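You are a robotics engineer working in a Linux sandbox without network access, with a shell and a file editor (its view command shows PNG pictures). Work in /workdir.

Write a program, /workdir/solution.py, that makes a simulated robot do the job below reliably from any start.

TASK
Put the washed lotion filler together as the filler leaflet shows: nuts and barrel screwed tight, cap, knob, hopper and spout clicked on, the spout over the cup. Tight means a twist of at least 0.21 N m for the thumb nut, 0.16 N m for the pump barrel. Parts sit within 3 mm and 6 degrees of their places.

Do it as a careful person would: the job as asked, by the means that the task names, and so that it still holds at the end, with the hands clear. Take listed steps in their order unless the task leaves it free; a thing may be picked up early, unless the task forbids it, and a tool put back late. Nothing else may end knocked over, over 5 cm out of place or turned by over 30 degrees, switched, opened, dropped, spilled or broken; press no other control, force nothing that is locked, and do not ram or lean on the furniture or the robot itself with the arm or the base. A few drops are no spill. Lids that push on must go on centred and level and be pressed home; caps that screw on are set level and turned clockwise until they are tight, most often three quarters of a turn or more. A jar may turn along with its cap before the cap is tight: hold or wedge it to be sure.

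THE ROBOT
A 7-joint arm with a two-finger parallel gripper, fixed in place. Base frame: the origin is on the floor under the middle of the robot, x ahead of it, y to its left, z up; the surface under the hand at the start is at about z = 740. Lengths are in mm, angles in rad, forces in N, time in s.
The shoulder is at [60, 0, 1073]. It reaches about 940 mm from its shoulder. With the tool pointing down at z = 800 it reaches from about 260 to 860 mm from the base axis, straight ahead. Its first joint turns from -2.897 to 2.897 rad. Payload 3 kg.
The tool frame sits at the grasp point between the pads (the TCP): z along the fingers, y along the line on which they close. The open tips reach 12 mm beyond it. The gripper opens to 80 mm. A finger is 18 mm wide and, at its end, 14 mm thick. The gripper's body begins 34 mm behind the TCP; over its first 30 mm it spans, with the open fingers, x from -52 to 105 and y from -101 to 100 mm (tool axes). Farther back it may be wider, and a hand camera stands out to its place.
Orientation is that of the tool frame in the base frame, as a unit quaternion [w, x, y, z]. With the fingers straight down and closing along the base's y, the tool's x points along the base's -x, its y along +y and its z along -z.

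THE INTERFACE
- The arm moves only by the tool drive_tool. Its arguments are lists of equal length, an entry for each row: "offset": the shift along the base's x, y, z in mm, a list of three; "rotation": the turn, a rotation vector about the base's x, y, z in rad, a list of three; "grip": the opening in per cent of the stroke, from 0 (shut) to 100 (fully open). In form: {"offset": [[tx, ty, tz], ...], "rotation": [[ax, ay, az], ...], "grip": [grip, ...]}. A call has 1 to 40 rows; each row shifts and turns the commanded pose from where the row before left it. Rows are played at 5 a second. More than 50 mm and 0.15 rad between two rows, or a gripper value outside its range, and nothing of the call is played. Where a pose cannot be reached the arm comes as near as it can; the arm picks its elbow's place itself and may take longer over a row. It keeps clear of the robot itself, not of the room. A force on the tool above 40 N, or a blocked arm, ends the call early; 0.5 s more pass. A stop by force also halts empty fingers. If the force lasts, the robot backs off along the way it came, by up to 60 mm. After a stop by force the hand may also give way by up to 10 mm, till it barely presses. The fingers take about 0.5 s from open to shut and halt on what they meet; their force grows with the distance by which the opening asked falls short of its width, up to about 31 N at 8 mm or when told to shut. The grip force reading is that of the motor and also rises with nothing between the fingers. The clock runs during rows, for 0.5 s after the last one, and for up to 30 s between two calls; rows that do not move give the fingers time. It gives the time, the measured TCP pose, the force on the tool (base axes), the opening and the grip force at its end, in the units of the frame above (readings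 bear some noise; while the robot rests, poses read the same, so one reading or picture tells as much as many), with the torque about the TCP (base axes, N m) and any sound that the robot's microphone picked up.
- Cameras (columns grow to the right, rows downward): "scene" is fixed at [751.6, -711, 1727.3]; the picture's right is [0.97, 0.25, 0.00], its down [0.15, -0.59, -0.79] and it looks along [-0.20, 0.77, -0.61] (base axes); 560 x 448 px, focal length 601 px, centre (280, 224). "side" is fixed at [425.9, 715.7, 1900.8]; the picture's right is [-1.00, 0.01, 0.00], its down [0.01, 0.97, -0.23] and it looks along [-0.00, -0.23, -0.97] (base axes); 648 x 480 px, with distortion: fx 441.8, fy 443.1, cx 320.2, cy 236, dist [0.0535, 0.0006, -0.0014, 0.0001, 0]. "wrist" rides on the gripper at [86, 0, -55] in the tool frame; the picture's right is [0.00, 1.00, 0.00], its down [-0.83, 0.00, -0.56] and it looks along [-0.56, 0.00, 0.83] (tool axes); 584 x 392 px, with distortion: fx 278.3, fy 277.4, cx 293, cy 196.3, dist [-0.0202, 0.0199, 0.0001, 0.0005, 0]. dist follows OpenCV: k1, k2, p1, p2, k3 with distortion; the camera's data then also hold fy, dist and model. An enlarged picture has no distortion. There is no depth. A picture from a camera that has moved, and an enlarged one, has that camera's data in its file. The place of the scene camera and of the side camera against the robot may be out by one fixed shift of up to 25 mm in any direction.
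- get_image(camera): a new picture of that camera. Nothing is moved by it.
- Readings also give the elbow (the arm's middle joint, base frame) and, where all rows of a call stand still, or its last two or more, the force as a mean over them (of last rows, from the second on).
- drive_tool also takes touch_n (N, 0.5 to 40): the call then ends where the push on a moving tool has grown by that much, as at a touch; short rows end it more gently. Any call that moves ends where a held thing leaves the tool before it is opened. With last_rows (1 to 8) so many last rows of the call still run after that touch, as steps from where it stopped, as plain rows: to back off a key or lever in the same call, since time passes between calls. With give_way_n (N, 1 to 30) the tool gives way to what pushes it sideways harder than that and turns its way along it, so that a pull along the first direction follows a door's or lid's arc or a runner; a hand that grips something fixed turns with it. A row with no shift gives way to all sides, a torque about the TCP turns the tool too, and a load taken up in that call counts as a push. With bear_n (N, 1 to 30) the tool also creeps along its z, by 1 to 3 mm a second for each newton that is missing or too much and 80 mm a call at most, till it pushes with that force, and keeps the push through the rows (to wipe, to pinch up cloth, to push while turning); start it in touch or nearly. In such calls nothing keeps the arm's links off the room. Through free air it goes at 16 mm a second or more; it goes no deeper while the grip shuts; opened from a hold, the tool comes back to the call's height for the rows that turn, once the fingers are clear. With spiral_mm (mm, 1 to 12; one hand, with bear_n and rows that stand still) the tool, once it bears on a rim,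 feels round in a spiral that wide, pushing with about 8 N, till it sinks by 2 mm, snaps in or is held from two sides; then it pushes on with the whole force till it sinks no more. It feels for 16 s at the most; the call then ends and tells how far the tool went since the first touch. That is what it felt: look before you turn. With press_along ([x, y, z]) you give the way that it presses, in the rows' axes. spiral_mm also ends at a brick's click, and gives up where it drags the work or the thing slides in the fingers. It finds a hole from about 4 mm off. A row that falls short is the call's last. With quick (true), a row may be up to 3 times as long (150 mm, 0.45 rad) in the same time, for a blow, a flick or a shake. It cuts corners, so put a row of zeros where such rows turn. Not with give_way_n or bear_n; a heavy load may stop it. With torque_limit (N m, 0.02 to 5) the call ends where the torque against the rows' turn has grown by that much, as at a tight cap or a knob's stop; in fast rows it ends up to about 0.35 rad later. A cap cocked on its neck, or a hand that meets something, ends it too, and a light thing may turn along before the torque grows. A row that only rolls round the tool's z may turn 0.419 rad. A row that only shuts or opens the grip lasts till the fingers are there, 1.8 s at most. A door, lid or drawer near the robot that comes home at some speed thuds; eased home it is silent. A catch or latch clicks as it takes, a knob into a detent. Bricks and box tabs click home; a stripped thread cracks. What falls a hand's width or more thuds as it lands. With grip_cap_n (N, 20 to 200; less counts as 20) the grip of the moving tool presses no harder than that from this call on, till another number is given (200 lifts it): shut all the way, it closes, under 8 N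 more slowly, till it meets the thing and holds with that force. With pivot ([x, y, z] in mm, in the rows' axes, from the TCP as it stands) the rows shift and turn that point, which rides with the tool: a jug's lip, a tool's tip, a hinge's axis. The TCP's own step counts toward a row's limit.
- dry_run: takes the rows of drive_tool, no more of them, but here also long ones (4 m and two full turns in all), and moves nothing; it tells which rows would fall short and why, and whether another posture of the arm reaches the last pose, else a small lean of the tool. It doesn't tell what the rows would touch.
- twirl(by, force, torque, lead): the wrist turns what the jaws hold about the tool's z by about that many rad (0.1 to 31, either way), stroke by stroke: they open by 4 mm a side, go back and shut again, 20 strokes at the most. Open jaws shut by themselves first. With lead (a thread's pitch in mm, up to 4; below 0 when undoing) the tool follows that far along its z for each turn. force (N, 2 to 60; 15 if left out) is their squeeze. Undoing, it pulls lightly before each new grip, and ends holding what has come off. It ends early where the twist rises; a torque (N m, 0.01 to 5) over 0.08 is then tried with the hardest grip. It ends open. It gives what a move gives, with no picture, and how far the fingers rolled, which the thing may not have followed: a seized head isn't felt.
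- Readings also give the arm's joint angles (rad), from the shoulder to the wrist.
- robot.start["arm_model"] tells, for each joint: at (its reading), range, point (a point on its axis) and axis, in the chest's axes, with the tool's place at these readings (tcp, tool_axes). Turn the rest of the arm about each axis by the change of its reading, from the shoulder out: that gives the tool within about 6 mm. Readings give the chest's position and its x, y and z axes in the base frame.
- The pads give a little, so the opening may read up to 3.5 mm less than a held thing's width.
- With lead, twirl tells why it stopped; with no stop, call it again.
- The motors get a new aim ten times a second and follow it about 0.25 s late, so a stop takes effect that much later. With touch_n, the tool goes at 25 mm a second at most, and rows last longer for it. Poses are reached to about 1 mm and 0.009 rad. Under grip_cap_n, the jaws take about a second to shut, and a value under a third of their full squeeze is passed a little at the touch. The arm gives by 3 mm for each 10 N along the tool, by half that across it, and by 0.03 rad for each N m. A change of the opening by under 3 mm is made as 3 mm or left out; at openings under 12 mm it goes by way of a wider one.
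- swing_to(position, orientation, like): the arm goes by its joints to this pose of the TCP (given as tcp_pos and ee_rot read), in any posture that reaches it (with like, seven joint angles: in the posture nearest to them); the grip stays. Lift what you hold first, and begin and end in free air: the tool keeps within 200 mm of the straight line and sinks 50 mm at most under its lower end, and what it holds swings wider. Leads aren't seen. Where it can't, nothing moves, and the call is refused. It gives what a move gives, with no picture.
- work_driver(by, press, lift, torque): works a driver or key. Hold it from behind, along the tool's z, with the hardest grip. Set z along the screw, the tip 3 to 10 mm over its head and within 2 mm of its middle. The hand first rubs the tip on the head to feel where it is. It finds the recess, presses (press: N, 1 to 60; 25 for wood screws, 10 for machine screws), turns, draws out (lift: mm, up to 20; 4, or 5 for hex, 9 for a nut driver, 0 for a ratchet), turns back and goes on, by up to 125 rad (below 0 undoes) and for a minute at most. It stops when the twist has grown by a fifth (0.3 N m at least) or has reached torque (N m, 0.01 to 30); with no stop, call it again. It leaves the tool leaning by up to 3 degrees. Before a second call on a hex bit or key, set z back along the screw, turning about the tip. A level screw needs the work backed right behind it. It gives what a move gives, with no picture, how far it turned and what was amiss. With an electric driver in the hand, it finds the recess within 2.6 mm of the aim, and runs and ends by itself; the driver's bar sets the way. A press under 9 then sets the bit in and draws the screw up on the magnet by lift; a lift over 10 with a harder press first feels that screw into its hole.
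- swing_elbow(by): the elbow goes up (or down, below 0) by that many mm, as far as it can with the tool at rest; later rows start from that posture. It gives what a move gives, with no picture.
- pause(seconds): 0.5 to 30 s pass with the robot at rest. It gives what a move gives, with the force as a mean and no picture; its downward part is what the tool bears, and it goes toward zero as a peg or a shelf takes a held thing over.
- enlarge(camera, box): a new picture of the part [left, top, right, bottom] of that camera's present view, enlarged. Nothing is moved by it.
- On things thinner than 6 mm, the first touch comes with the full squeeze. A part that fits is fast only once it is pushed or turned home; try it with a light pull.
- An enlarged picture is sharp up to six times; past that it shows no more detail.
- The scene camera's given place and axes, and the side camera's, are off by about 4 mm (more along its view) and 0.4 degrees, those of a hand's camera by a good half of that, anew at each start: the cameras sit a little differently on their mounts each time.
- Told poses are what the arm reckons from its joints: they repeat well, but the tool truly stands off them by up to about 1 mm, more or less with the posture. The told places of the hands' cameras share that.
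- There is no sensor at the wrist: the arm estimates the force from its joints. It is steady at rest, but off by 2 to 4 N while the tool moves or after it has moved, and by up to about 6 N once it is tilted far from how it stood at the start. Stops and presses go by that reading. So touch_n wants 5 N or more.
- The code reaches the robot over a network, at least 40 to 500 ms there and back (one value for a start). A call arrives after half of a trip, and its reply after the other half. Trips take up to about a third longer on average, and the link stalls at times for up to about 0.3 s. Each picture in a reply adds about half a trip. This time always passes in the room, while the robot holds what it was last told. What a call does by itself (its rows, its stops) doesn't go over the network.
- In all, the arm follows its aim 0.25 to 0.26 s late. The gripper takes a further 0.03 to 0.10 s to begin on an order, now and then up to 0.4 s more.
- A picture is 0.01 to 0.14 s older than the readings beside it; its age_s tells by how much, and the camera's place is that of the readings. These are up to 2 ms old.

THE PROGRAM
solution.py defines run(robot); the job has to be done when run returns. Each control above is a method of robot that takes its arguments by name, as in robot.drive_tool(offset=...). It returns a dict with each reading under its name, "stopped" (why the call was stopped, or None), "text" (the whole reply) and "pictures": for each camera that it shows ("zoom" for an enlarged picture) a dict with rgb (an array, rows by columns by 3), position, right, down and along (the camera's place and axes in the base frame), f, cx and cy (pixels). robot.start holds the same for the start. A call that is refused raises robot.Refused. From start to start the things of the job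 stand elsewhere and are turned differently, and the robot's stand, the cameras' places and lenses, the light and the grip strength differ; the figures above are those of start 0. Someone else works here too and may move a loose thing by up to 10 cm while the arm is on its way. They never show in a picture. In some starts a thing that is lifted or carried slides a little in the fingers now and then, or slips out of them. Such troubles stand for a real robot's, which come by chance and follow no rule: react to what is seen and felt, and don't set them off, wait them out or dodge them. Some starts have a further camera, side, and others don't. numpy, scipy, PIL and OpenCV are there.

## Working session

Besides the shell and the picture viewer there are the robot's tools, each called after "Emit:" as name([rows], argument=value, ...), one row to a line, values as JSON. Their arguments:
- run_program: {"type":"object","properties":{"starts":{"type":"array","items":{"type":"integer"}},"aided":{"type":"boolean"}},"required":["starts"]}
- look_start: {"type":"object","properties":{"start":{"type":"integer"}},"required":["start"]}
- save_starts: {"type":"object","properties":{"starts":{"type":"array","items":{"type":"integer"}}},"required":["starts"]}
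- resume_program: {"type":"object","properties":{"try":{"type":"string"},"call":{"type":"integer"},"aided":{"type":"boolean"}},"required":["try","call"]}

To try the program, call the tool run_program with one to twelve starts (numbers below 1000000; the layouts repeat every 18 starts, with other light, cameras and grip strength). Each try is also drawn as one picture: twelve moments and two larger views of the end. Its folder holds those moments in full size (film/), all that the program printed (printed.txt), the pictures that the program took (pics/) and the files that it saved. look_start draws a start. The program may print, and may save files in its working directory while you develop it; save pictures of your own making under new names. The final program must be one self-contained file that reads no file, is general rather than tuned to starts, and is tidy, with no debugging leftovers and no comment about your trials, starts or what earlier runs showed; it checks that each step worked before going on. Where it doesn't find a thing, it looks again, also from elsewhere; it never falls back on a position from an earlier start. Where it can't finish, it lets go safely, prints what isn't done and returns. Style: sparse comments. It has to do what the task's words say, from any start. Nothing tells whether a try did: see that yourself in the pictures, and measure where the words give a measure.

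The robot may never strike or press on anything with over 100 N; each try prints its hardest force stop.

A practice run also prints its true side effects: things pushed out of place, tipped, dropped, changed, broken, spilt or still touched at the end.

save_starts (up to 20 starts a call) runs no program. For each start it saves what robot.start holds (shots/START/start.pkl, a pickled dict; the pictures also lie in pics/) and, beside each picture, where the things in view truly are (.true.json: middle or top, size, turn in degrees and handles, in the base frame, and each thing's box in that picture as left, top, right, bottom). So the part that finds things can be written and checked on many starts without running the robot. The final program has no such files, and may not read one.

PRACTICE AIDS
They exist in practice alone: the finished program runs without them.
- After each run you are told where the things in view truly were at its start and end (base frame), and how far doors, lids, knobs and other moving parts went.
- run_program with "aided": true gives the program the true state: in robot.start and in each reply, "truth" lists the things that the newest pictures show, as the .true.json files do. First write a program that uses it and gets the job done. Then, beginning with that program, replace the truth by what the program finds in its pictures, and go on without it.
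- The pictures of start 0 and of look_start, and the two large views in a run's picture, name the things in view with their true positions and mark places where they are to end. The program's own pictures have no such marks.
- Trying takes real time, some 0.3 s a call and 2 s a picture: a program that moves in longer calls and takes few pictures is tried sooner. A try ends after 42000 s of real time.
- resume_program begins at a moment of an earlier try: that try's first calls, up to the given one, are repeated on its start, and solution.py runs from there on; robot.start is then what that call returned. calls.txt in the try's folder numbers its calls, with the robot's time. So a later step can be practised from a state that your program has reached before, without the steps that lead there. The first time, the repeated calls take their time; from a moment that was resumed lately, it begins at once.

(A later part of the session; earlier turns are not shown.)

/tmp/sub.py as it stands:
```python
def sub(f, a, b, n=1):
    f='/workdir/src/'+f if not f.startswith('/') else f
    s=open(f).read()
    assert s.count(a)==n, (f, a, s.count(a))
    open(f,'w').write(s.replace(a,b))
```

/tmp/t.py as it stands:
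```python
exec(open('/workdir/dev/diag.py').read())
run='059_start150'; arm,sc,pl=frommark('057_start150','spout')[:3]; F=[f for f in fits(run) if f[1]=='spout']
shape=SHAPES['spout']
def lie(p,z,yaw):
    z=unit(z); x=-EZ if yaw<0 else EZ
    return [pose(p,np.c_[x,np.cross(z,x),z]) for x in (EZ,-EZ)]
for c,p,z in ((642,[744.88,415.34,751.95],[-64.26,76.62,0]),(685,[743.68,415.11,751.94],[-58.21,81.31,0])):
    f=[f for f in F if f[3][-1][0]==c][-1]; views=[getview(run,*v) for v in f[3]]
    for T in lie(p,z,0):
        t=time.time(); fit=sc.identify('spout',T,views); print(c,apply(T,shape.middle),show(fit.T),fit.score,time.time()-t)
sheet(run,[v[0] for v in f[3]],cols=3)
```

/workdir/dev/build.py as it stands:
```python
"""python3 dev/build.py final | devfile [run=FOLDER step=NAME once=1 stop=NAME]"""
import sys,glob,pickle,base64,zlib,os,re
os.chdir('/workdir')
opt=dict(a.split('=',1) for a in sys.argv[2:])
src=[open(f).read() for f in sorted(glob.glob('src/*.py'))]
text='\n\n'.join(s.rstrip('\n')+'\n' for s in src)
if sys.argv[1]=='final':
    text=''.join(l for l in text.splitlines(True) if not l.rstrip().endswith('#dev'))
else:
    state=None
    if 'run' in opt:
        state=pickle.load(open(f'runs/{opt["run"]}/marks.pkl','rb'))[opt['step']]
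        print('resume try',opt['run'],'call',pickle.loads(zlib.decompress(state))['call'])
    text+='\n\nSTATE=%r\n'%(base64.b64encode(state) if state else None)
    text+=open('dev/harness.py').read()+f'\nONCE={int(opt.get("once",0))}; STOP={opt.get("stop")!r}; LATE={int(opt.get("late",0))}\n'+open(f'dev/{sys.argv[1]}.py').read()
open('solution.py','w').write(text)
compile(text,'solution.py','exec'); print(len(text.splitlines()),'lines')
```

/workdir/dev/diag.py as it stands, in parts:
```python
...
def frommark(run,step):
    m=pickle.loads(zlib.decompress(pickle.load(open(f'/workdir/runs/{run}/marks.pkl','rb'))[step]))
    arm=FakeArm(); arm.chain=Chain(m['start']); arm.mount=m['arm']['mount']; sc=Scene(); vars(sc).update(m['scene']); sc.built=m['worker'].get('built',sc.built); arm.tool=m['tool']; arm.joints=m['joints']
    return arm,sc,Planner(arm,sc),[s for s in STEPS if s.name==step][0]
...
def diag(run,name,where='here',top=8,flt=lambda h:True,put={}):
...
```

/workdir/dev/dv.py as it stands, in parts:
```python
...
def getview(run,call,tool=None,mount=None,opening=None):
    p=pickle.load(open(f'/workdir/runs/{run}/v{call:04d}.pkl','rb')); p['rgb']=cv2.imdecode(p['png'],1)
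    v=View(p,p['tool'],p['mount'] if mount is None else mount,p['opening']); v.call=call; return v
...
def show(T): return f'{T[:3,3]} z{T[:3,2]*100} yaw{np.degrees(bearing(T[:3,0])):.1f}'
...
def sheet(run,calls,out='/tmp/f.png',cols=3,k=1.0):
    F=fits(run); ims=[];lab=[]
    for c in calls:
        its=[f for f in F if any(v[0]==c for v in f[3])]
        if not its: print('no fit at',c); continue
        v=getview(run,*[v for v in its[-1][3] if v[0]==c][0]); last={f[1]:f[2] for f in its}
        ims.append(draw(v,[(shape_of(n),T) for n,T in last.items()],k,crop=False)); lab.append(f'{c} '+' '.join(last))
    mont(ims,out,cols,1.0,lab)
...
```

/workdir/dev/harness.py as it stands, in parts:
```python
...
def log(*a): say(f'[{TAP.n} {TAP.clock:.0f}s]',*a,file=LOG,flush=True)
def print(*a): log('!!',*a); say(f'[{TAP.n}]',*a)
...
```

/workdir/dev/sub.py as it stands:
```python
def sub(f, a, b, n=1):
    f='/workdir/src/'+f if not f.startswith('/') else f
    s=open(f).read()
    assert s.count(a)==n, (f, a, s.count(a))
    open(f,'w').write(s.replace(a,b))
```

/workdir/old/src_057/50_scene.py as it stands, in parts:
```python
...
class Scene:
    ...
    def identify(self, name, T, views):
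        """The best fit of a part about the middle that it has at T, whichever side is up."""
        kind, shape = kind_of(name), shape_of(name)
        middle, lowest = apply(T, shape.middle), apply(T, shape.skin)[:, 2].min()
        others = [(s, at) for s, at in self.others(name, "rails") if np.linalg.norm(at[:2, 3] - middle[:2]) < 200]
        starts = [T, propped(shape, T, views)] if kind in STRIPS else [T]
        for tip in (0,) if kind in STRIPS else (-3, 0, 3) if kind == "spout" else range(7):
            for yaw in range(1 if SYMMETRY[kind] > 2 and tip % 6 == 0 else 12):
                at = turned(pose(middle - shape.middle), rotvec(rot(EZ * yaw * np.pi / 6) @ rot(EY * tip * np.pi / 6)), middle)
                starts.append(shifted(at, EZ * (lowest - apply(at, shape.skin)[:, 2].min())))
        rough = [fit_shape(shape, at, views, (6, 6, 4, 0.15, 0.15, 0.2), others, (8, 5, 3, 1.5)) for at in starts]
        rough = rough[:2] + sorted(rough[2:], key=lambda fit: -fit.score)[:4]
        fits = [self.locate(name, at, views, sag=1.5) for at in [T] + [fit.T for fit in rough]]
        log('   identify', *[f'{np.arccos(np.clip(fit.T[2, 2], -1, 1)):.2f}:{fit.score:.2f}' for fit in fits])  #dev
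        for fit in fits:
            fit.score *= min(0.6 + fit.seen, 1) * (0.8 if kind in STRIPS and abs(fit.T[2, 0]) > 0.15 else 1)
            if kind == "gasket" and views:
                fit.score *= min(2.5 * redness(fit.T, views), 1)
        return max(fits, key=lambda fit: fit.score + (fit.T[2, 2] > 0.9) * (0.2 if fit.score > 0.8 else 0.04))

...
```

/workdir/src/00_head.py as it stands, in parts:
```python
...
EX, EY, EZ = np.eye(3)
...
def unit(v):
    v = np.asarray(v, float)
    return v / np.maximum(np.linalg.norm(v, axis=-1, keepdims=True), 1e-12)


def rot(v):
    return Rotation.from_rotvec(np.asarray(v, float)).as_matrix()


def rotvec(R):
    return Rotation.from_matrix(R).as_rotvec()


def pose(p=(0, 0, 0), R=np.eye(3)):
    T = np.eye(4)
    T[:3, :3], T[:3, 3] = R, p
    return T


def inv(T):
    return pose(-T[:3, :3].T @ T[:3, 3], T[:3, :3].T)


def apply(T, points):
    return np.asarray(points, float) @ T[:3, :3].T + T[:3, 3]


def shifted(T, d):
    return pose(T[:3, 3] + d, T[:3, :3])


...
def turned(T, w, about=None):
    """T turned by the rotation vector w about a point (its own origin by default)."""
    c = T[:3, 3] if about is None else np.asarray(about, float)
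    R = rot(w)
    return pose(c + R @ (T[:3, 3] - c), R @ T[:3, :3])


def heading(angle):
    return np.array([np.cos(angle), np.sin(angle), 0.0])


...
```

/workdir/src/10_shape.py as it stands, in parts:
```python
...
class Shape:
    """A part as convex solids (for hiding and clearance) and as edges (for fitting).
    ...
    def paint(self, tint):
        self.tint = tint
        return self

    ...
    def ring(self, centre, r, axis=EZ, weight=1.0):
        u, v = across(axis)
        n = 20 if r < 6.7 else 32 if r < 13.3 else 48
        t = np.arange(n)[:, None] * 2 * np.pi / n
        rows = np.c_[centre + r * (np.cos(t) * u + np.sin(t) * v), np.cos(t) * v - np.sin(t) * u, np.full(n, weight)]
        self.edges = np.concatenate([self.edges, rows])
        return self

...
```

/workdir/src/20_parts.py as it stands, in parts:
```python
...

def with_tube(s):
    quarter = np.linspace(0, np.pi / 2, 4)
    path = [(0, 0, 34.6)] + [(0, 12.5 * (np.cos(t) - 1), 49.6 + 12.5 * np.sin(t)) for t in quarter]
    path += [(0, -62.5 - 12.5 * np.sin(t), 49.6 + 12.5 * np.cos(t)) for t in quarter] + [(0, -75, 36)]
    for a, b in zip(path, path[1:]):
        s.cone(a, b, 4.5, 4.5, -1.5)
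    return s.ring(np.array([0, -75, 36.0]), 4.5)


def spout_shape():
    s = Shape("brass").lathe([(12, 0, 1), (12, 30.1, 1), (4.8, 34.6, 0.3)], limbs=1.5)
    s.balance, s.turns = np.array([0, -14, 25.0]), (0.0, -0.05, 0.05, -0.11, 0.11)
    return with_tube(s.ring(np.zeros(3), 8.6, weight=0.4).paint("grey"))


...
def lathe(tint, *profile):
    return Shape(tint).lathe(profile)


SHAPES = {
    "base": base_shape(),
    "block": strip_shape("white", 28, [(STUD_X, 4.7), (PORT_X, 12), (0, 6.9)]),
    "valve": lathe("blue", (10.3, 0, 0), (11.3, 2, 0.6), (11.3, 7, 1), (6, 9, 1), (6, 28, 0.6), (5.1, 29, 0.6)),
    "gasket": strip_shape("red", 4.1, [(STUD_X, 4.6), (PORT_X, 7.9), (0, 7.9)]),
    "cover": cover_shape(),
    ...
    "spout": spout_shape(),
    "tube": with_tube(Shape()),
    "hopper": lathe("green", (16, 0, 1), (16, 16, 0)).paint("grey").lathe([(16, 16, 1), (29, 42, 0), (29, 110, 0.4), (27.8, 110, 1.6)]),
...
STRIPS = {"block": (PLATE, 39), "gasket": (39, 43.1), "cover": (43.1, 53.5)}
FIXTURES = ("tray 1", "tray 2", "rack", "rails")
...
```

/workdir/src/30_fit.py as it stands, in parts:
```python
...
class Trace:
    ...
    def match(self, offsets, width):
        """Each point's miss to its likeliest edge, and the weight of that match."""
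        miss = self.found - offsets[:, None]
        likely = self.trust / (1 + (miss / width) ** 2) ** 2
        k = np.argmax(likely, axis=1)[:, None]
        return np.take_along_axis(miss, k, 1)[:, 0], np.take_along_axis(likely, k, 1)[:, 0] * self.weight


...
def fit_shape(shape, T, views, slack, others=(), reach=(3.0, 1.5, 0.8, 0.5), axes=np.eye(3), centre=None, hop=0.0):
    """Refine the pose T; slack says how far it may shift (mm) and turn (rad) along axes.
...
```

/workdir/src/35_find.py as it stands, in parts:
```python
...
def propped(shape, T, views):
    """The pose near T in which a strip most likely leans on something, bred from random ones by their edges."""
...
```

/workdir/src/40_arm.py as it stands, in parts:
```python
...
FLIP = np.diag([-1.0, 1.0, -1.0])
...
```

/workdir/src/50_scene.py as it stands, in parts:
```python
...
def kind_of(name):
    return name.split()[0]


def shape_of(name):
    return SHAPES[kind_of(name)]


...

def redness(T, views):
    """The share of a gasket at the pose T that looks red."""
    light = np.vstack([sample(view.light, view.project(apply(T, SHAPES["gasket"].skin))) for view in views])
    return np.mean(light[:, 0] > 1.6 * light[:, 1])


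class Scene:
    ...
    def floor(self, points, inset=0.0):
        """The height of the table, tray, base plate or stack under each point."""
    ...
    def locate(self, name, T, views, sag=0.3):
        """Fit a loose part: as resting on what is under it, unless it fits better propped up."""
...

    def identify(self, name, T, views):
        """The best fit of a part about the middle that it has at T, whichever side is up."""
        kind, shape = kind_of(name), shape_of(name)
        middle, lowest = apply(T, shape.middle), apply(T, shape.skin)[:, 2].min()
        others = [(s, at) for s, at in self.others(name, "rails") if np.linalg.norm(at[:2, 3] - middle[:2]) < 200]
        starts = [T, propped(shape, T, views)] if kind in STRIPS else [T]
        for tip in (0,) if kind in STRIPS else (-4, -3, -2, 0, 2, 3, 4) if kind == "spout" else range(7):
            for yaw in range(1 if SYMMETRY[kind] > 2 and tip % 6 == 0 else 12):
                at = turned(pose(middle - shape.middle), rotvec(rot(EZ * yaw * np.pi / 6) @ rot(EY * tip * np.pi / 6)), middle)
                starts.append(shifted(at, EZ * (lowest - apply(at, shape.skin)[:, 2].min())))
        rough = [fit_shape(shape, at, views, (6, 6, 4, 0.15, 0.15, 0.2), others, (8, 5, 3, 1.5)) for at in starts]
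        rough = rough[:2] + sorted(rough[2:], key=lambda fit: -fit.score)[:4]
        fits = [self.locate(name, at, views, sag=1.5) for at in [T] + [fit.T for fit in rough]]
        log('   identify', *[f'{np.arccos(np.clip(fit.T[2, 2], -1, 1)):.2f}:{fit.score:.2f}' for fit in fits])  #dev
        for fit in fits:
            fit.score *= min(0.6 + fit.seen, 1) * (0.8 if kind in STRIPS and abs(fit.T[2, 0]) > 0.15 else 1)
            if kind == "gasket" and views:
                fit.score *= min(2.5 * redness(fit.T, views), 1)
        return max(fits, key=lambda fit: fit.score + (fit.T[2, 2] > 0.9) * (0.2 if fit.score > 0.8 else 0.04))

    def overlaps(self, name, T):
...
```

View /tmp/f.png

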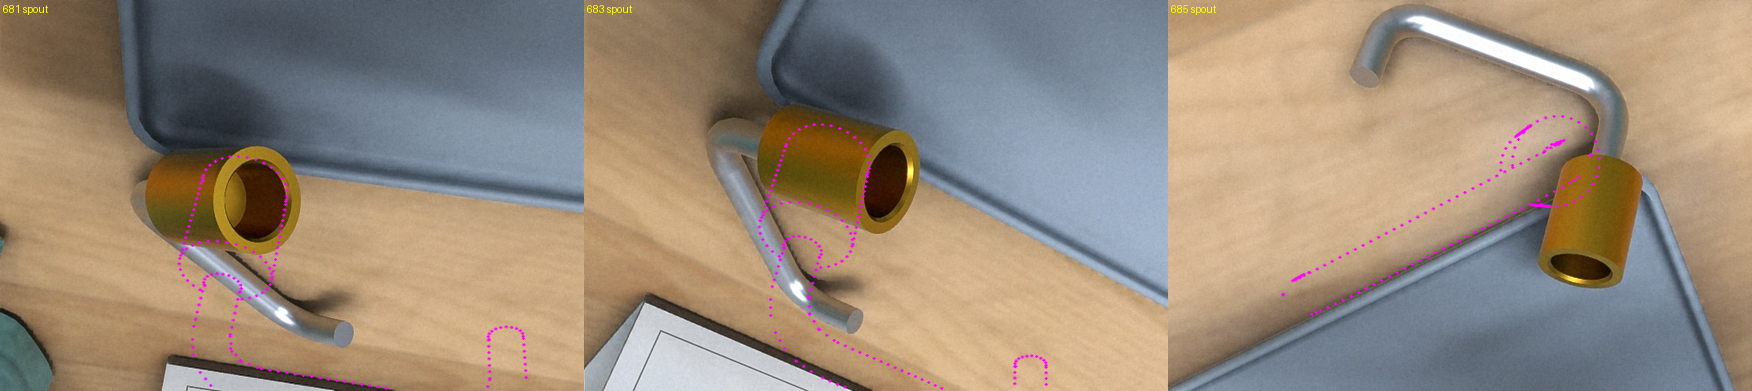

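```bash
cd /workdir; export OMP_NUM_THREADS=1; cat > /tmp/e.py <<'EOF'
exec(open('/workdir/dev/sub.py').read())
sub('50_scene.py','(-4, -3, -2, 0, 2, 3, 4) if kind == "spout"','(-3, 0, 3) if kind == "spout"')
sub('50_scene.py','''        rough = [fit_shape(shape, at, views, (6, 6, 4, 0.15, 0.15, 0.2), others, (8, 5, 3, 1.5)) for at in starts]
''','''
        def roughly(at):
            return fit_shape(shape, at, views, (6, 6, 4, 0.15, 0.15, 0.2), others, (8, 5, 3, 1.5))

        rough = [roughly(at) for at in starts]
        for _ in range(2 * (kind == "spout")):
            # The sleeve alone fits either way up, with the tube pointing anywhere.
            best = max(rough, key=lambda fit: fit.score)
            rough += [roughly(best.T @ end @ pose(R=rot(EZ * k * np.pi / 6)))
                      for end in (np.eye(4), pose(EZ * 30, FLIP)) for k in range(12) if best.score < 0.75]
''')
EOF
python3 /tmp/e.py; cat >> /tmp/t.py <<'EOF'
f=[f for f in F if f[3][-1][0]==765][-1]; views=[getview(run,*v) for v in f[3]]
z=unit([36.45,30.48,87.99]); x=heading(np.radians(132.3)); x=unit(x-z*(x@z)); T=pose([723.31,411.28,745.65],np.c_[x,np.cross(z,x),z])
t=time.time(); fit=sc.identify('spout',T,views); print(765,show(fit.T),fit.score,time.time()-t)
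EOF
python3 /tmp/t.py
```

```text
642 [697.62 419.17 751.95] [746.15 415.08 759.05] z[-61.16  79.11  -0.  ] yaw-142.3 0.28498702634922884 44.54844260215759
642 [749.34 462.54 751.95] [740.99 414.47 760.9 ] z[-60.46  77.97  16.29] yaw173.8 0.2983681785546813 44.114216804504395
685 [696.85 422.54 751.94] [725.47 441.18 763.73] z[ 37.62 -92.52   4.99] yaw-155.6 0.4678821086072926 55.52293038368225
685 [751.74 461.83 751.94] [749.41 434.17 744.46] z[  1.53 -10.16  99.47] yaw-170.3 0.31733362669560805 41.44471263885498
765 [711.83 433.35 750.4 ] z[ 83.14 -55.56  -0.  ] yaw56.2 0.3746378107796167 49.8673632144928
```

```bash
cd /workdir; export OMP_NUM_THREADS=1; cat > /tmp/e.py <<'EOF'
exec(open('/workdir/dev/sub.py').read())
s=open('/workdir/src/50_scene.py').read()
a=s.index('    def identify('); b=s.index('        fits = [self.locate(name, at, views, sag=1.5)')
s=s[:a]+'''    def identify(self, name, T, views):
        """The best fit of a part about the middle that it has at T, whichever side is up."""
        kind, shape = kind_of(name), shape_of(name)
        others = [(s, at) for s, at in self.others(name, "rails") if np.linalg.norm((at[:3, 3] - apply(T, shape.middle))[:2]) < 200]

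        def roughly(body, starts):
            fits = [fit_shape(body, at, views, (6, 6, 4, 0.15, 0.15, 0.2), others, (8, 5, 3, 1.5)) for at in starts]
            return [fit.T for fit in sorted(fits, key=lambda fit: -fit.score)]

        if kind in STRIPS:
            starts = [propped(shape, T, views)]
        elif kind == "spout":
            # The sleeve alone fits either way up, with the tube pointing anywhere.
            sleeve = SHAPES["sleeve"]
            at = roughly(sleeve, [at for lift in (0, 12) for at in tumbled(sleeve, shifted(T, EZ * lift), range(4))])[0]
            starts = [at @ end @ pose(R=rot(EZ * k * np.pi / 6)) for end in (np.eye(4), pose(EZ * 30, FLIP)) for k in range(12)]
            starts += tumbled(shape, T, (-3, 3))
        else:
            starts = tumbled(shape, T, range(7))
'''+s[b:]
s=s.replace('for at in [T] + [fit.T for fit in rough]]','for at in [T] + roughly(shape, [T]) + roughly(shape, starts)[:4 + (kind != "spout")]]'.replace('[:4 + (kind != "spout")]','[:4]'))
s=s.replace('''def redness(''','''def tumbled(shape, T, tips):
    """Poses with the same middle and foot as T, tipped by so many times 30 degrees to all sides."""
    middle, lowest = apply(T, shape.middle), apply(T, shape.skin)[:, 2].min()
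    poses = [turned(pose(middle - shape.middle), rotvec(rot(EZ * yaw * np.pi / 6) @ rot(EY * tip * np.pi / 6)), middle)
             for tip in tips for yaw in range(12 if tip % 6 else 1)]
    return [shifted(at, EZ * (lowest - apply(at, shape.skin)[:, 2].min())) for at in poses]


def redness(''')
s=s.replace('[T] + roughly(shape, [T]) + roughly(shape, starts)[:4]]','[T] + roughly(shape, [T, starts[0]]) + roughly(shape, starts[1:])[:4]]')
s=s.replace('''        fits = [self.locate(name, at, views, sag=1.5) for at in [T] + roughly(shape, [T, starts[0]]) + roughly(shape, starts[1:])[:4]]''',
'''        rough = roughly(shape, [T, starts[0]]) + roughly(shape, starts[1:])[:4]
        fits = [self.locate(name, at, views, sag=1.5) for at in [T] + rough]''')
open('/workdir/src/50_scene.py','w').write(s)
sub('20_parts.py','''def spout_shape():
    s = Shape("brass").lathe([(12, 0, 1), (12, 30.1, 1), (4.8, 34.6, 0.3)], limbs=1.5)
    s.balance, s.turns = np.array([0, -14, 25.0]), (0.0, -0.05, 0.05, -0.11, 0.11)
    return with_tube(s.ring(np.zeros(3), 8.6, weight=0.4).paint("grey"))
''','''def spout_shape():
    s = with_tube(sleeve_shape().paint("grey"))
    s.balance, s.turns = np.array([0, -14, 25.0]), (0.0, -0.05, 0.05, -0.11, 0.11)
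    return s
''')
sub('20_parts.py','''def with_tube(s):''','''def sleeve_shape():
    return Shape("brass").lathe([(12, 0, 1), (12, 30.1, 1), (4.8, 34.6, 0.3)], limbs=1.5).ring(np.zeros(3), 8.6, weight=0.4)


def with_tube(s):''')
sub('20_parts.py','''    "tube": with''','''    "sleeve": sleeve_shape(),
    "tube": with''')
EOF
python3 /tmp/e.py; cat >> /tmp/t.py <<'EOF'
import re
for d in sorted(glob.glob('/workdir/runs/0[45]*')):
    run=d.split('/')[-1]
    if run.startswith('059') or not os.path.exists(d+'/log.txt'): continue
    for l in open(d+'/log.txt'):
        m=re.match(r'\[(\d+) .*examine spout \[(.*?)\] \d views: (.*)',l)
        if m:
            try: arm,sc,pl=frommark(run,'spout')[:3]
            except Exception: continue
            c=int(m.group(1)); f=[f for f in fits(run) if f[1]=='spout' and f[3] and f[3][-1][0]==c][0]; views=[getview(run,*v) for v in f[3]]
            T=pose(np.array(m.group(2).split(),float),f[2][:3,:3]); t=time.time(); fit=sc.identify('spout',T,views); print(run,c,m.group(3),'->',show(fit.T),f'{fit.score:.2f} {time.time()-t:.0f}s',flush=True)
EOF
timeout 570 python3 /tmp/t.py
```

```text
642 [697.62 419.17 751.95] [717.81 433.4  778.25] z[ 65.05 -51.84 -55.51] yaw-36.9 0.8323346448199304 33.41847038269043
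642 [749.34 462.54 751.95] [717.81 433.4  778.25] z[ 65.05 -51.84 -55.51] yaw-36.9 0.8323346448199304 33.11357879638672
685 [696.85 422.54 751.94] [718.12 433.3  777.78] z[ 65.06 -51.79 -55.54] yaw-37.0 0.8495512586219591 33.04008626937866
685 [751.74 461.83 751.94] [718.12 433.3  777.78] z[ 65.06 -51.79 -55.54] yaw-37.0 0.8495512586219591 35.08274579048157
765 [718.12 432.94 778.01] z[ 64.86 -51.48 -56.07] yaw-37.1 0.7993704910745841 30.22739005088806
041_start109 1410 [424.8  305.32 756.79] z[-99.4  -10.97   0.  ] yaw-83.7 score 0.74 seen 1.00 -> [424.8  305.32 756.79] z[-99.4  -10.96  -0.  ] yaw-83.7 0.74 49s
041_start114 785 [380.27 250.19 751.37] z[92.86 37.1  -0.  ] yaw111.8 score 0.83 seen 1.00 -> [380.27 250.19 751.37] z[92.86 37.1  -0.  ] yaw111.8 0.83 58s
041_start120 837 [535.96 178.83 756.66] z[-46.   -88.79   0.  ] yaw-27.4 score 0.78 seen 1.00 -> [535.96 178.83 756.66] z[-46.   -88.79   0.  ] yaw-27.4 0.78 43s
041_start122 836 [440.7 460.4 806.2] z[-68.33  73.    -0.87] yaw-139.9 score 0.67 seen 0.94 -> [440.69 460.41 806.18] z[-68.35  72.99  -0.88] yaw-140.0 0.67 49s
041_start122 848 [339.05 442.11 797.85] z[ 4.93  8.44 99.52] yaw98.7 score 0.32 seen 1.00 -> [389.44 487.59 819.38] z[ 60.45 -63.02 -48.73] yaw-39.8 0.46 46s
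041_start122 858 [399.2  478.97 792.38] z[ -6.07 -15.3   98.64] yaw41.3 score 0.39 seen 0.85 -> [430.17 489.85 817.17] z[ 69.65 -70.64 -12.59] yaw-135.9 0.35 45s
041_start122 931 [440.59 460.33 806.05] z[-68.38  72.96  -0.32] yaw-137.9 score 0.67 seen 0.94 -> [440.49 460.49 805.75] z[-68.48  72.87  -0.24] yaw-137.6 0.66 49s
041_start122 943 [398.42 479.66 798.24] z[-13.33 -14.77  98.  ] yaw-36.9 score 0.30 seen 0.85 -> [412.05 474.89 811.4 ] z[-95.96  15.15  23.69] yaw-115.0 0.40 49s
```

```bash
cd /workdir; python3 dev/build.py job run=057_start150 step=spout late=1 stop=hopper
```

```text
resume try 057_start150 call 572
2329 lines
```

Emit:
resume_program(try="057_start150", call=615, aided=true)

```text
start 150: the program ran to its end; ended at 2106 s after 135 calls; force stops 0; side effects: none; picture: runs/060_start150/film.png
truly, at the start (base frame, mm): filler base middle [511.0, 204.0, 777.0], turned 37.0 degrees; valve block middle [678.0, 540.0, 759.0], turned -83.0 degrees; check valve middle [440.0, 586.0, 759.0], turned -179.0 degrees; check valve middle [425.0, 530.0, 759.0], turned 165.0 degrees; gasket middle [523.0, 522.0, 755.0], turned -83.0 degrees; port cover middle [601.0, 531.0, 766.0], turned -83.0 degrees; piston middle [563.0, -98.0, 812.0], turned -90.0 degrees; dose collar middle [586.0, -215.0, 753.0], turned 38.0 degrees; drip cup middle [453.0, -6.0, 756.0], turned -90.0 degrees; hopper lid middle [558.0, -6.0, 760.0], turned -90.0 degrees; thumb nut middle [454.0, 479.0, 753.0], turned -83.0 degrees; thumb nut middle [470.0, 390.0, 753.0], turned 103.0 degrees; pump barrel middle [641.0, -89.0, 764.0], turned 36.0 degrees; barrel cap middle [453.0, -98.0, 754.0], turned -90.0 degrees; plunger knob middle [456.0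, -229.0, 758.0], turned -91.0 degrees; spout middle [627.0, -161.0, 754.0], turned -180.0 degrees
truly, at the end (base frame, mm): filler base middle [510.0, 204.0, 777.0], turned 37.0 degrees; valve block middle [487.0, 237.0, 765.0], turned 38.0 degrees; check valve middle [443.0, 203.0, 777.0], turned 141.0 degrees; gasket middle [486.0, 236.0, 781.0], turned -143.0 degrees; port cover middle [487.0, 236.0, 796.0], turned 37.0 degrees; dose collar middle [486.0, 236.0, 902.0], turned -19.0 degrees; drip cup middle [575.0, 209.0, 762.0], turned -142.0 degrees; hopper lid middle [558.0, -6.0, 760.0], turned -90.0 degrees; thumb nut middle [407.0, 176.0, 801.0], turned -129.0 degrees; thumb nut middle [566.0, 297.0, 801.0], turned 24.0 degrees; pump barrel middle [487.0, 236.0, 841.0], turned 130.0 degrees; barrel cap middle [487.0, 236.0, 885.0], turned -52.0 degrees; plunger knob middle [486.0, 237.0, 939.0], turned -38.0 degrees; spout middle [551.0, 242.0, 827.0], turned 37.0 degrees; hopper middle [457.0, 512.0, 800.0], turned -46.0 degrees; filler plate tray middle [561.0, 526.0, 746.0], turned -83.0 degrees
[572] spout: the spout is not to be seen
[607] spout: the spout is not to be seen
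[703] Stopped: dev stop. Not done: hopper, lid.
end 707 calls 2106 s, cpu 143
```

```bash
cd /workdir; grep -v " travel\| trim\|tray\|in hand" runs/060_start150/log.txt | cut -c1-200 | head -50; python3 dev/build.py job run=057_start148 step=spout stop=hopper
```

```text
[572 0s] == mark spout cpu 0
[572 0s] !! spout: the spout is not to be seen
[599 1762s]   base 0.62 -> 0.80 [-0.99 -1.7  -0.  ] 0.01
[599 1762s]   doubtful spout 0.21 [741.65 415.05 756.95] z[-59.74  80.19   0.  ] yaw-143.3 | 0.17 [730.97 421.06 744.46] z[ -2.85 -12.43  99.18] yaw-158.5 | 0.16 [716.51 423.39 744.86] z[-6.58 -7.54 9
[607 1800s]    identify 1.57:0.22 1.33:0.31 1.57:0.24 1.69:0.38 1.57:0.21 1.72:0.39 1.04:0.39
[607 1800s]   examine spout [-115.45  651.05  751.94] 3 views: [-125.27  661.05  753.09] z[15.29 85.05 50.33] yaw9.1 score 0.39 seen 0.98
[607 1800s]    truth spout [761.0, 443.0, 760.0] [730.0, 789.0] yaw -37.0 tilt 124 
[607 1800s] !! spout: the spout is not to be seen
[635 1876s]   base 0.82 -> 0.82 [-0.02  0.12 -0.19] 0.06
[635 1876s]   doubtful spout 0.34 [743.61 415.19 751.95] z[-57.61  81.73   0.  ] yaw-144.8 | 0.29 [742.99 413.68 756.94] z[-61.63  78.75  -0.  ] yaw-142.0 | 0.27 [741.14 412.96 756.94] z[-51.22  85.89
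[642 1925s]    identify 1.57:0.21 0.98:0.50 1.56:0.32 2.16:0.84 1.60:0.20 1.58:0.20 2.16:0.67
[642 1925s]   examine spout [743.61 415.19 751.95] 3 views: [718.01 433.14 778.18] z[ 64.93 -51.81 -55.68] yaw-37.0 score 0.84 seen 1.00
[642 1925s]    truth spout [761.0, 443.0, 760.0] [730.0, 789.0] yaw -37.0 tilt 124 
[642 1925s] plan spout merit 0.08 via None [ 458.98 -122.92  757.19] z[  -0. -100.   -0.] yaw-0.0 (array([ 4.83,  0.48, 15.47]), 2.2, [12.0, 12.0], [0.57, 0.16])
[644 1957s]   sight spout [717.88 433.29 777.35] z[ 66.36 -53.84 -51.94] yaw-36.0 moved [-0.13  0.15 -0.83] score 0.82 seen 1.00
[646 1962s]   sight spout [717.89 433.45 776.99] z[ 66.67 -53.88 -51.49] yaw-35.9 moved [ 0.01  0.16 -0.36] score 0.81 seen 1.00
[650 1973s]   gripped spout 23.2 41.0 off [0.79 0.28 0.93] [-0.35 -2.54 -0.19]
[659 1995s]    > drive_tool {'touch_n': 7} | ft_force: [-1.0, -0.6, -0.5] opening: 23.2 stopped in row 5: the force on the tool changed by as much as was asked; the commanded pose now lies on the row'
[659 1995s]   sink gap -0.69 off [0.15 0.21] [-1.  -0.6 -0.5]
[665 2010s] plan spout merit 0.15 seat (array([ 4.36,  0.44, 23.09]), 0.82, [12.0, 12.0], [0.15])
[668 2019s]   sight spout [ 459.72 -121.34  757.02] z[  -0.01 -100.     -0.  ] yaw-0.0 moved [0.49 1.48 0.62] score 0.87 seen 0.94
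[670 2023s]   sight spout [ 459.73 -121.37  756.98] z[   0.01 -100.     -0.  ] yaw0.0 moved [ 0.   -0.03 -0.04] score 0.89 seen 0.89
[675 2034s]   gripped spout 23.2 40.9 off [-0.44  0.03 -0.56] [ 0.85 -3.1  -0.75]
[684 2061s]   target cover [ 1. 38. 50.] [ 49. -53.  50.] moved [ 0.35  1.4  -1.41] yaw 37.05 score 0.92 seen 0.27
[690 2073s]    > drive_tool {'touch_n': 7} | ft_force: [-1.7, -0.6, 1.4] opening: 23.0 stopped in row 5: the force on the tool changed by as much as was asked; the commanded pose now lies on the row's
[690 2073s]   sink gap 0.02 off [-0.01 -0.06] [-1.7 -0.6  1.4]
[698 2086s]    > drive_tool {} | ft_force: [0.6, -0.5, 17.7] mean force: [0.57, -0.54, 17.66] opening: 23.0 heard: snap
[698 2086s]   pressed 1.1 [ 2.13  0.14 16.51] snap
[703 2094s]   confirm spout [-0.26  0.17 -0.06] [0.01 0.   0.26] score 0.84 seen 0.78
[703 2094s]    truth spout [551.0, 242.0, 827.0] [793.0, 861.0] yaw 37.0 tilt 0 
[703 2094s] == mark hopper cpu 143
[703 2094s] !! Stopped: dev stop. Not done: hopper, lid.
resume try 057_start148 call 621
2329 lines
```

Emit:
resume_program(try="057_start148", call=621, aided=true)

```text
start 148: the program ran to its end; ended at 2658 s after 416 calls; force stops 0; side effects: none; picture: runs/061_start148/film.png
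truly, at the start (base frame, mm): filler base middle [381.0, 467.0, 777.0], turned -53.0 degrees; valve block middle [221.0, 728.0, 759.0], turned -45.0 degrees; check valve middle [-31.0, 645.0, 759.0], turned 93.0 degrees; check valve middle [41.0, 604.0, 759.0], turned 143.0 degrees; gasket middle [111.0, 617.0, 755.0], turned -45.0 degrees; port cover middle [166.0, 672.0, 766.0], turned -45.0 degrees; piston middle [578.0, 225.0, 812.0], turned -46.0 degrees; dose collar middle [587.0, 128.0, 753.0], turned 145.0 degrees; drip cup middle [435.0, 214.0, 756.0], turned -46.0 degrees; hopper lid middle [510.0, 288.0, 760.0], turned -46.0 degrees; thumb nut middle [54.0, 536.0, 753.0], turned 14.0 degrees; thumb nut middle [220.0, 382.0, 748.0], turned 69.0 degrees; pump barrel middle [630.0, 256.0, 764.0], turned 104.0 degrees; barrel cap middle [500.0, 121.0, 754.0], turned 65.0 degrees; plunger knob middle [580.0, 65.0, 758.0], turned -46.0 degrees; spout middle [686.0, 158.0, 752.0], turned -95.0 degrees
truly, at the end (base frame, mm): filler base middle [380.0, 466.0, 777.0], turned -53.0 degrees; valve block middle [413.0, 490.0, 765.0], turned -54.0 degrees; check valve middle [446.0, 446.0, 777.0], turned 75.0 degrees; check valve middle [380.0, 534.0, 777.0], turned 118.0 degrees; gasket middle [413.0, 490.0, 781.0], turned -53.0 degrees; port cover middle [414.0, 490.0, 796.0], turned -53.0 degrees; piston middle [413.0, 490.0, 872.0], turned -17.0 degrees; dose collar middle [413.0, 489.0, 902.0], turned -155.0 degrees; drip cup middle [385.0, 401.0, 762.0], turned -25.0 degrees; hopper lid middle [515.0, 285.0, 760.0], turned -47.0 degrees; thumb nut middle [472.0, 410.0, 801.0], turned -52.0 degrees; thumb nut middle [353.0, 570.0, 801.0], turned 67.0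 degrees; pump barrel middle [414.0, 490.0, 841.0], turned -10.0 degrees; barrel cap middle [414.0, 490.0, 885.0], turned 114.0 degrees; plunger knob middle [413.0, 490.0, 939.0], turned -5.0 degrees; spout middle [419.0, 425.0, 827.0], turned -53.0 degrees
[640] spout: the fingers shut to 26 mm on the spout
[704] spout: the fingers shut to 27 mm on the spout
[748] spout: there is no hold on the spout
[791] spout: there is no hold on the spout
[835] spout: there is no hold on the spout
[878] spout: there is no hold on the spout
[1033] Stopped: dev stop. Not done: hopper, lid.
end 1037 calls 2658 s, cpu 395
```

```bash
cd /workdir; grep -v " travel\| trim\|tray\|in hand\|truth" runs/061_start148/log.txt | cut -c1-180 | head -60; python3 dev/build.py job
```

```text
[621 0s] == mark spout cpu 2
[621 0s] plan spout merit 0.03 via None [519.61 210.5  757.01] z[  -0. -100.   -0.] yaw-0.0 (array([-5.97,  0.6 , 19.  ]), 1.57, [12.0, 12.0], [0.87, 0.18, 0.23, 0.18])
[625 1623s]   sight spout [735.21 156.33 751.64] z[-73.98 -66.85   7.63] yaw-93.3 moved [ 2.39 -3.38 -5.32] score 0.84 seen 1.00
[625 1623s] !! replan spout 0.99 -> 0.05
[629 1632s] plan spout merit 0.03 via None [519.61 210.5  757.01] z[  -0. -100.   -0.] yaw-0.0 (array([-7.96,  0.8 , 19.01]), 1.57, [12.0, 12.0], [0.26, 0.18, 0.26, 0.18])
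[632 1643s]   sight spout [735.34 156.28 751.6 ] z[-73.88 -66.88   8.3 ] yaw-95.9 moved [ 0.13 -0.05 -0.04] score 0.83 seen 1.00
[634 1647s]   sight spout [735.16 156.19 751.59] z[-73.86 -67.08   6.7 ] yaw-92.5 moved [-0.18 -0.08 -0.01] score 0.82 seen 1.00
[638 1661s]   gripped spout 26.2 39.2 off [ 0.57 -1.07 -0.38] [-1.15  1.36 -0.69]
[640 1665s] !! spout: the fingers shut to 26 mm on the spout
[667 1703s]   base 0.61 -> 0.80 [-1.78 -1.44 -0.08] -0.09
[674 1723s]    identify 1.50:0.74 1.49:0.74 1.50:0.74 1.49:0.74 1.57:0.23 1.57:0.20 1.50:0.74
[674 1723s]   examine spout [734.1  157.58 751.17] 3 views: [735.43 155.51 752.59] z[-73.16 -67.75   7.64] yaw-93.6 score 0.74 seen 1.00
[677 1760s] plan spout merit 0.03 via None [ 48.9  624.28 756.91] z[100.  -0.  -0.] yaw90.0 (array([ -6.86, -30.61,  62.1 ]), 1.57, [12.0, 12.0], [0.25, 0.21, 0.31, 0.22])
[680 1770s]   sight spout [733.24 156.84 756.02] z[-72.96 -68.39   0.  ] yaw-46.9 moved [-2.19  1.33  3.43] score 0.62 seen 0.83
[680 1770s] !! replan spout 0.87 -> 0.00
[681 1773s] plan spout merit 0.04 via None [530.63 221.96 757.05] z[  -0. -100.   -0.] yaw-0.0 (array([-7.67,  0.77, 21.14]), 1.3, [12.0, 12.0], [0.28, 0.21, 0.31, 0.22])
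[683 1781s]   sight spout [736.02 155.55 751.87] z[-73.09 -67.85   7.28] yaw-92.3 moved [ 2.78 -1.3  -4.15] score 0.95 seen 1.00
[683 1781s] !! replan spout 0.60 -> 0.09
[687 1789s] plan spout merit 0.03 via None [ 48.9  624.28 756.91] z[100.  -0.  -0.] yaw90.0 (array([ -6.86, -30.61,  62.1 ]), 1.57, [12.0, 12.0], [0.25, 0.21, 0.31, 0.22])
[690 1800s]   sight spout [735.41 155.4  751.87] z[-72.87 -68.04   7.75] yaw-102.2 moved [-0.62 -0.15  0.  ] score 0.73 seen 1.00
[692 1804s]   sight spout [735.29 155.84 752.66] z[-71.13 -70.29   0.  ] yaw-45.3 moved [-0.12  0.44  0.79] score 0.64 seen 0.59
[692 1804s] !! replan spout 0.79 -> 0.00
[693 1808s] plan spout merit 0.01 via None [605.29 135.96 757.05] z[-50.  -86.6  -0. ] yaw-30.0 (array([-7.96,  0.8 , 19.01]), 1.57, [12.0, 12.0], [0.01, 0.19, 0.31, 0.22])
[695 1815s]   sight spout [736.32 156.02 752.02] z[-72.85 -68.51   0.  ] yaw-46.8 moved [ 1.03  0.18 -0.64] score 0.78 seen 0.73
[697 1820s]   sight spout [736.1  155.71 751.6 ] z[-73.04 -67.91   7.36] yaw-93.5 moved [-0.22 -0.31 -0.42] score 0.83 seen 1.00
[702 1836s]   gripped spout 26.6 39.1 off [ 0.95 -0.07  0.  ] [ 3.33  3.17 -0.89]
[704 1840s] !! spout: the fingers shut to 27 mm on the spout
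[732 1878s]   base 0.74 -> 0.75 [0.17 0.27 0.06] 0.03
[739 1901s]    identify 1.49:0.74 1.49:0.74 1.49:0.74 1.57:0.19 1.49:0.74 0.93:0.22 1.49:0.74
[739 1901s]   examine spout [735.61 155.61 749.12] 3 views: [736.94 153.59 752.86] z[-73.58 -67.29   7.64] yaw-93.3 score 0.74 seen 1.00
[742 1937s] plan spout merit 0.04 via None [ 59.5  635.08 756.99] z[100.  -0.  -0.] yaw90.0 (array([ -6.86, -30.61,  62.1 ]), 1.57, [12.0, 12.0], [0.25, 0.23, 0.31, 0.22])
[745 1948s]   sight spout [736.87 153.68 752.05] z[-73.09 -68.03   5.41] yaw-99.8 moved [-0.06  0.09 -0.81] score 0.73 seen 1.00
[747 1952s]   sight spout [736.74 153.87 752.51] z[-71.45 -69.96  -0.  ] yaw-45.6 moved [-0.13  0.19  0.46] score 0.67 seen 0.59
[747 1952s] !! replan spout 0.87 -> 0.00
[748 1957s] plan spout merit 0.00 seat None
[748 1957s] !! spout: there is no hold on the spout
[775 1996s]   base 0.77 -> 0.78 [0.21 0.26 0.07] -0.00
[782 2016s]    identify 1.49:0.74 1.49:0.74 1.49:0.74 1.57:0.22 1.57:0.20 1.49:0.74 1.57:0.18
[782 2016s]   examine spout [736.01 156.13 751.91] 3 views: [736.87 153.65 752.82] z[-73.51 -67.35   7.75] yaw-94.6 score 0.74 seen 1.00
[785 2052s] plan spout merit 0.04 via None [ 59.51 634.96 756.92] z[100.  -0.  -0.] yaw90.0 (array([ -6.86, -30.61,  62.1 ]), 1.57, [12.0, 12.0], [0.25, 0.23, 0.31, 0.22])
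[788 2063s]   sight spout [736.8  153.45 751.63] z[-73.18 -67.76   7.36] yaw-99.1 moved [-0.08 -0.19 -1.19] score 0.73 seen 1.00
[790 2068s]   sight spout [736.38 154.16 752.83] z[-71.56 -69.85   0.  ] yaw-45.7 moved [-0.41  0.71  1.21] score 0.67 seen 0.61
[790 2068s] !! replan spout 0.87 -> 0.00
[791 2072s] plan spout merit 0.00 seat None
[791 2072s] !! spout: there is no hold on the spout
[818 2111s]   base 0.71 -> 0.73 [0.08 0.37 0.03] -0.02
[826 2132s]    identify 1.49:0.73 1.49:0.74 1.49:0.73 1.57:0.21 1.57:0.22 1.50:0.73 1.57:0.20
[826 2132s]   examine spout [735.9  156.31 751.97] 3 views: [736.87 153.54 752.96] z[-73.58 -67.3    7.6 ] yaw-92.9 score 0.74 seen 1.00
[829 2169s] plan spout merit 0.04 via None [ 59.21 635.   756.97] z[100.  -0.  -0.] yaw90.0 (array([ -6.86, -30.61,  62.1 ]), 1.57, [12.0, 12.0], [0.25, 0.25, 0.31, 0.22])
[832 2180s]   sight spout [736.82 153.49 751.89] z[-73.22 -67.76   6.85] yaw-98.4 moved [-0.04 -0.05 -1.06] score 0.71 seen 1.00
[834 2184s]   sight spout [736.72 154.03 752.67] z[-71.56 -69.86  -0.  ] yaw-45.7 moved [-0.1   0.53  0.77] score 0.68 seen 0.60
[834 2184s] !! replan spout 0.87 -> 0.00
[835 2188s] plan spout merit 0.00 seat None
[835 2188s] !! spout: there is no hold on the spout
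[862 2228s]   base 0.80 -> 0.80 [ 0.18 -0.   -0.03] 0.02
[869 2247s]    identify 1.49:0.76 1.49:0.76 1.49:0.76 1.57:0.27 1.57:0.19 1.49:0.76 1.49:0.76
[869 2247s]   examine spout [735.96 156.36 751.96] 3 views: [736.97 153.76 752.53] z[-73.48 -67.38   7.84] yaw-95.1 score 0.76 seen 1.00
[872 2284s] plan spout merit 0.04 via None [ 48.94 624.24 756.9 ] z[100.  -0.  -0.] yaw90.0 (array([ -6.86, -30.61,  62.1 ]), 1.57, [12.0, 12.0], [0.25, 0.27, 0.31, 0.22])
[875 2294s]   sight spout [737.01 153.46 752.02] z[-73.26 -67.79   6.14] yaw-96.1 moved [ 0.04 -0.3  -0.51] score 0.73 seen 1.00
[877 2299s]   sight spout [737.01 153.69 752.26] z[-71.4  -70.01  -0.  ] yaw-45.6 moved [0.   0.22 0.25] score 0.64 seen 0.59
2329 lines
```

```bash
cd /workdir; export OMP_NUM_THREADS=1; grep -v " travel\| trim\|tray\|in hand\|truth" runs/061_start148/log.txt | cut -c1-180 | sed -n 66,74p; cat > /tmp/t.py <<'EOF'
exec(open('/workdir/dev/diag.py').read())
run='061_start148'; arm,sc,pl=frommark(run,'spout')[:3]; F=[f for f in fits(run) if f[1]=='spout']; shape=SHAPES['spout']
for c,c0 in ((680,674),(692,690),(747,745),(790,788)):
    T=[f for f in F if f[3][-1][0]==c0][-1][2]; f=[f for f in F if f[3][-1][0]==c][-1]; views=[getview(run,*v) for v in f[3]]
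    free=fit_shape(shape,T,views,(5,5,3,.15,.15,.05),sc.others('spout','rails'),(5,3,1.5,.8,.5),hop=4.); skin=apply(free.T,shape.skin); d=sc.floor(skin,4)-skin[:,2]; k=d.argmax()
    print(c,show(free.T),free.T[2,:3],round(free.score,2),d.max().round(1),(d>3.5).sum(),shape.skin[k].round(),[apply(inv(sc.places[t]),skin[k]).round(1) for t in FIXTURES[:2]], 'floor mid',sc.floor(apply(T,shape.balance)))
sheet(run,[634,680,690,692,697,683],cols=3)
EOF
python3 /tmp/t.py; sed -n 166,204p src/30_fit.py; grep "tray" runs/061_start148/log.txt | head -4
```

```text
[912 2362s]   examine spout [735.98 156.43 751.94] 3 views: [736.96 153.63 752.82] z[-73.62 -67.23   7.71] yaw-93.3 score 0.73 seen 1.00
[915 2399s] plan spout merit 0.04 via None [ 48.85 624.36 756.86] z[100.  -0.  -0.] yaw90.0 (array([ -6.86, -30.61,  62.1 ]), 1.57, [12.0, 12.0], [0.25, 0.25, 0.31, 0.22])
[918 2410s]   sight spout [736.39 153.76 753.19] z[-73.02 -68.32  -0.  ] yaw133.1 moved [-0.57  0.14  0.37] score 0.68 seen 1.00
[920 2414s]   sight spout [736.53 153.36 751.95] z[-73.24 -67.82   5.94] yaw-91.2 moved [ 0.15 -0.41 -1.24] score 0.73 seen 0.86
[924 2424s]   gripped spout 7.8 39.0 off [ 0.27  0.41 -0.25] [ 0.39 -2.27 -1.77]
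[933 2448s]   sink gap -1.25 off [1.02 0.8 ] [-1.7 -0.5  0.1]
[938 2458s] plan spout merit 0.05 via cover [443.66 447.54 796.94] z[  0.   0. 100.] yaw97.0 (array([-4.86,  0.49, 22.49]), 0.95, [12.0, 12.0], [0.2, 0.31, 0.22])
[941 2469s]   sight spout [ 50.47 625.31 756.49] z[100.     0.04   0.  ] yaw90.0 moved [-0.31 -0.74  1.07] score 0.91 seen 0.95
[943 2473s]   sight spout [ 50.27 625.3  756.28] z[100.     0.03   0.  ] yaw90.0 moved [-0.2  -0.01 -0.21] score 0.87 seen 0.89
680 [735.26 155.4  752.03] z[-72.87 -68.02   7.95] yaw-103.2 [-1.    0.05  0.08] 0.71 -0.1 0 [12. -0.  0.] [array([770.6,  76.3,   0.1]), array([160.5,  71.9,   0. ])] floor mid 740.0
692 [735.54 155.26 751.69] z[-72.88 -68.06   7.52] yaw-91.1 [-0.99  0.08  0.08] 0.69 0.8 0 [  4. -76.  36.] [array([693.2,  43.5,   4.2]), array([83.6, 38.1,  4.2])] floor mid 740.0
747 [736.9  153.47 751.75] z[-73.18 -67.89   5.96] yaw-87.7 [-1.    0.07  0.06] 0.72 0.7 0 [  4. -76.  36.] [array([695.2,  43.6,   4.3]), array([85.6, 38.2,  4.3])] floor mid 740.0
790 [736.82 153.45 751.76] z[-73.22 -67.84   6.06] yaw-90.5 [-1.    0.06  0.06] 0.72 0.2 0 [  4. -76.  36.] [array([695.1,  43.6,   4.8]), array([85.5, 38.2,  4.7])] floor mid 740.0
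def fit_shape(shape, T, views, slack, others=(), reach=(3.0, 1.5, 0.8, 0.5), axes=np.eye(3), centre=None, hop=0.0):
    """Refine the pose T; slack says how far it may shift (mm) and turn (rad) along axes.

    A poor fit is begun anew from a hop to each side.
    """
    centre = apply(T, shape.edges[:, :3].mean(axis=0)) if centre is None else centre

    def refine(T, x=np.zeros(6), reach=reach):
        for r in reach:
            traces = [Trace(view, shape, nudge(T, x, centre, axes), others) for view in views]
            traces = [t for t in traces if len(t.points) > 5]
            if not traces:
                break
            for t in traces:
                t.search(max(1.3 * r * t.scale, 2.5))
            x = settle(traces, lambda x: [t.offsets(nudge(T, x, centre, axes)) for t in traces], slack, x, 0.6 * r)
        return judge(shape, nudge(T, x, centre, axes), views, others)

    fits = [refine(T @ pose(R=rot(EZ * turn))) for turn in shape.turns]
    if hop and max(fit.score for fit in fits) < 0.75:
        fits += [refine(T, side * hop * np.eye(6)[k], reach[-3:]) for k in range(3) if slack[k] >= 1 for side in (1, -1)]
    return max(fits, key=lambda fit: fit.score + 0.02 * (fit is fits[0]))


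def calibrate(mount, views):
    """Correct the camera's mount, which all views share, by views of the finger pads; tells how well they fit."""
    first, x = mount.copy(), np.zeros(6)

    def offsets(x, traces):
        mount[:] = nudge(first, x, first[:3, 3])
        return [trace.offsets(trace.view.tool) for trace in traces]

    for r in (5, 3, 2, 1.2, 0.8, 0.5, 0.35):
        traces = [Trace(view, pad_shape(view.opening), view.tool, fingers=False) for view in views]
        for t in traces:
            t.search(max(1.3 * r * t.scale, 2.5))
        x = settle(traces, lambda x: offsets(x, traces), [3.0] * 3 + [0.005] * 3, x, 0.6 * r)
        offsets(x, [])
    return np.mean([judge(pad_shape(view.opening), view.tool, [view], fingers=False).score for view in views])
[624 1623s] travel [718.8  146.78 837.95] tops [905. 905.] miss [0.69 0.13] astray 28
[628 1630s] travel [ 548.68  112.02 1080.  ] tops [ 918. 1080.] miss [0.21 0.3 ] astray 12
[631 1643s] travel [727.19 146.29 835.82] tops [1067.  905.] miss [0.6  0.44] astray 4
[643 1672s] travel [ 549.18  109.57 1080.  ] tops [ 918. 1080.] miss [0.67 0.4 ] astray 1
```

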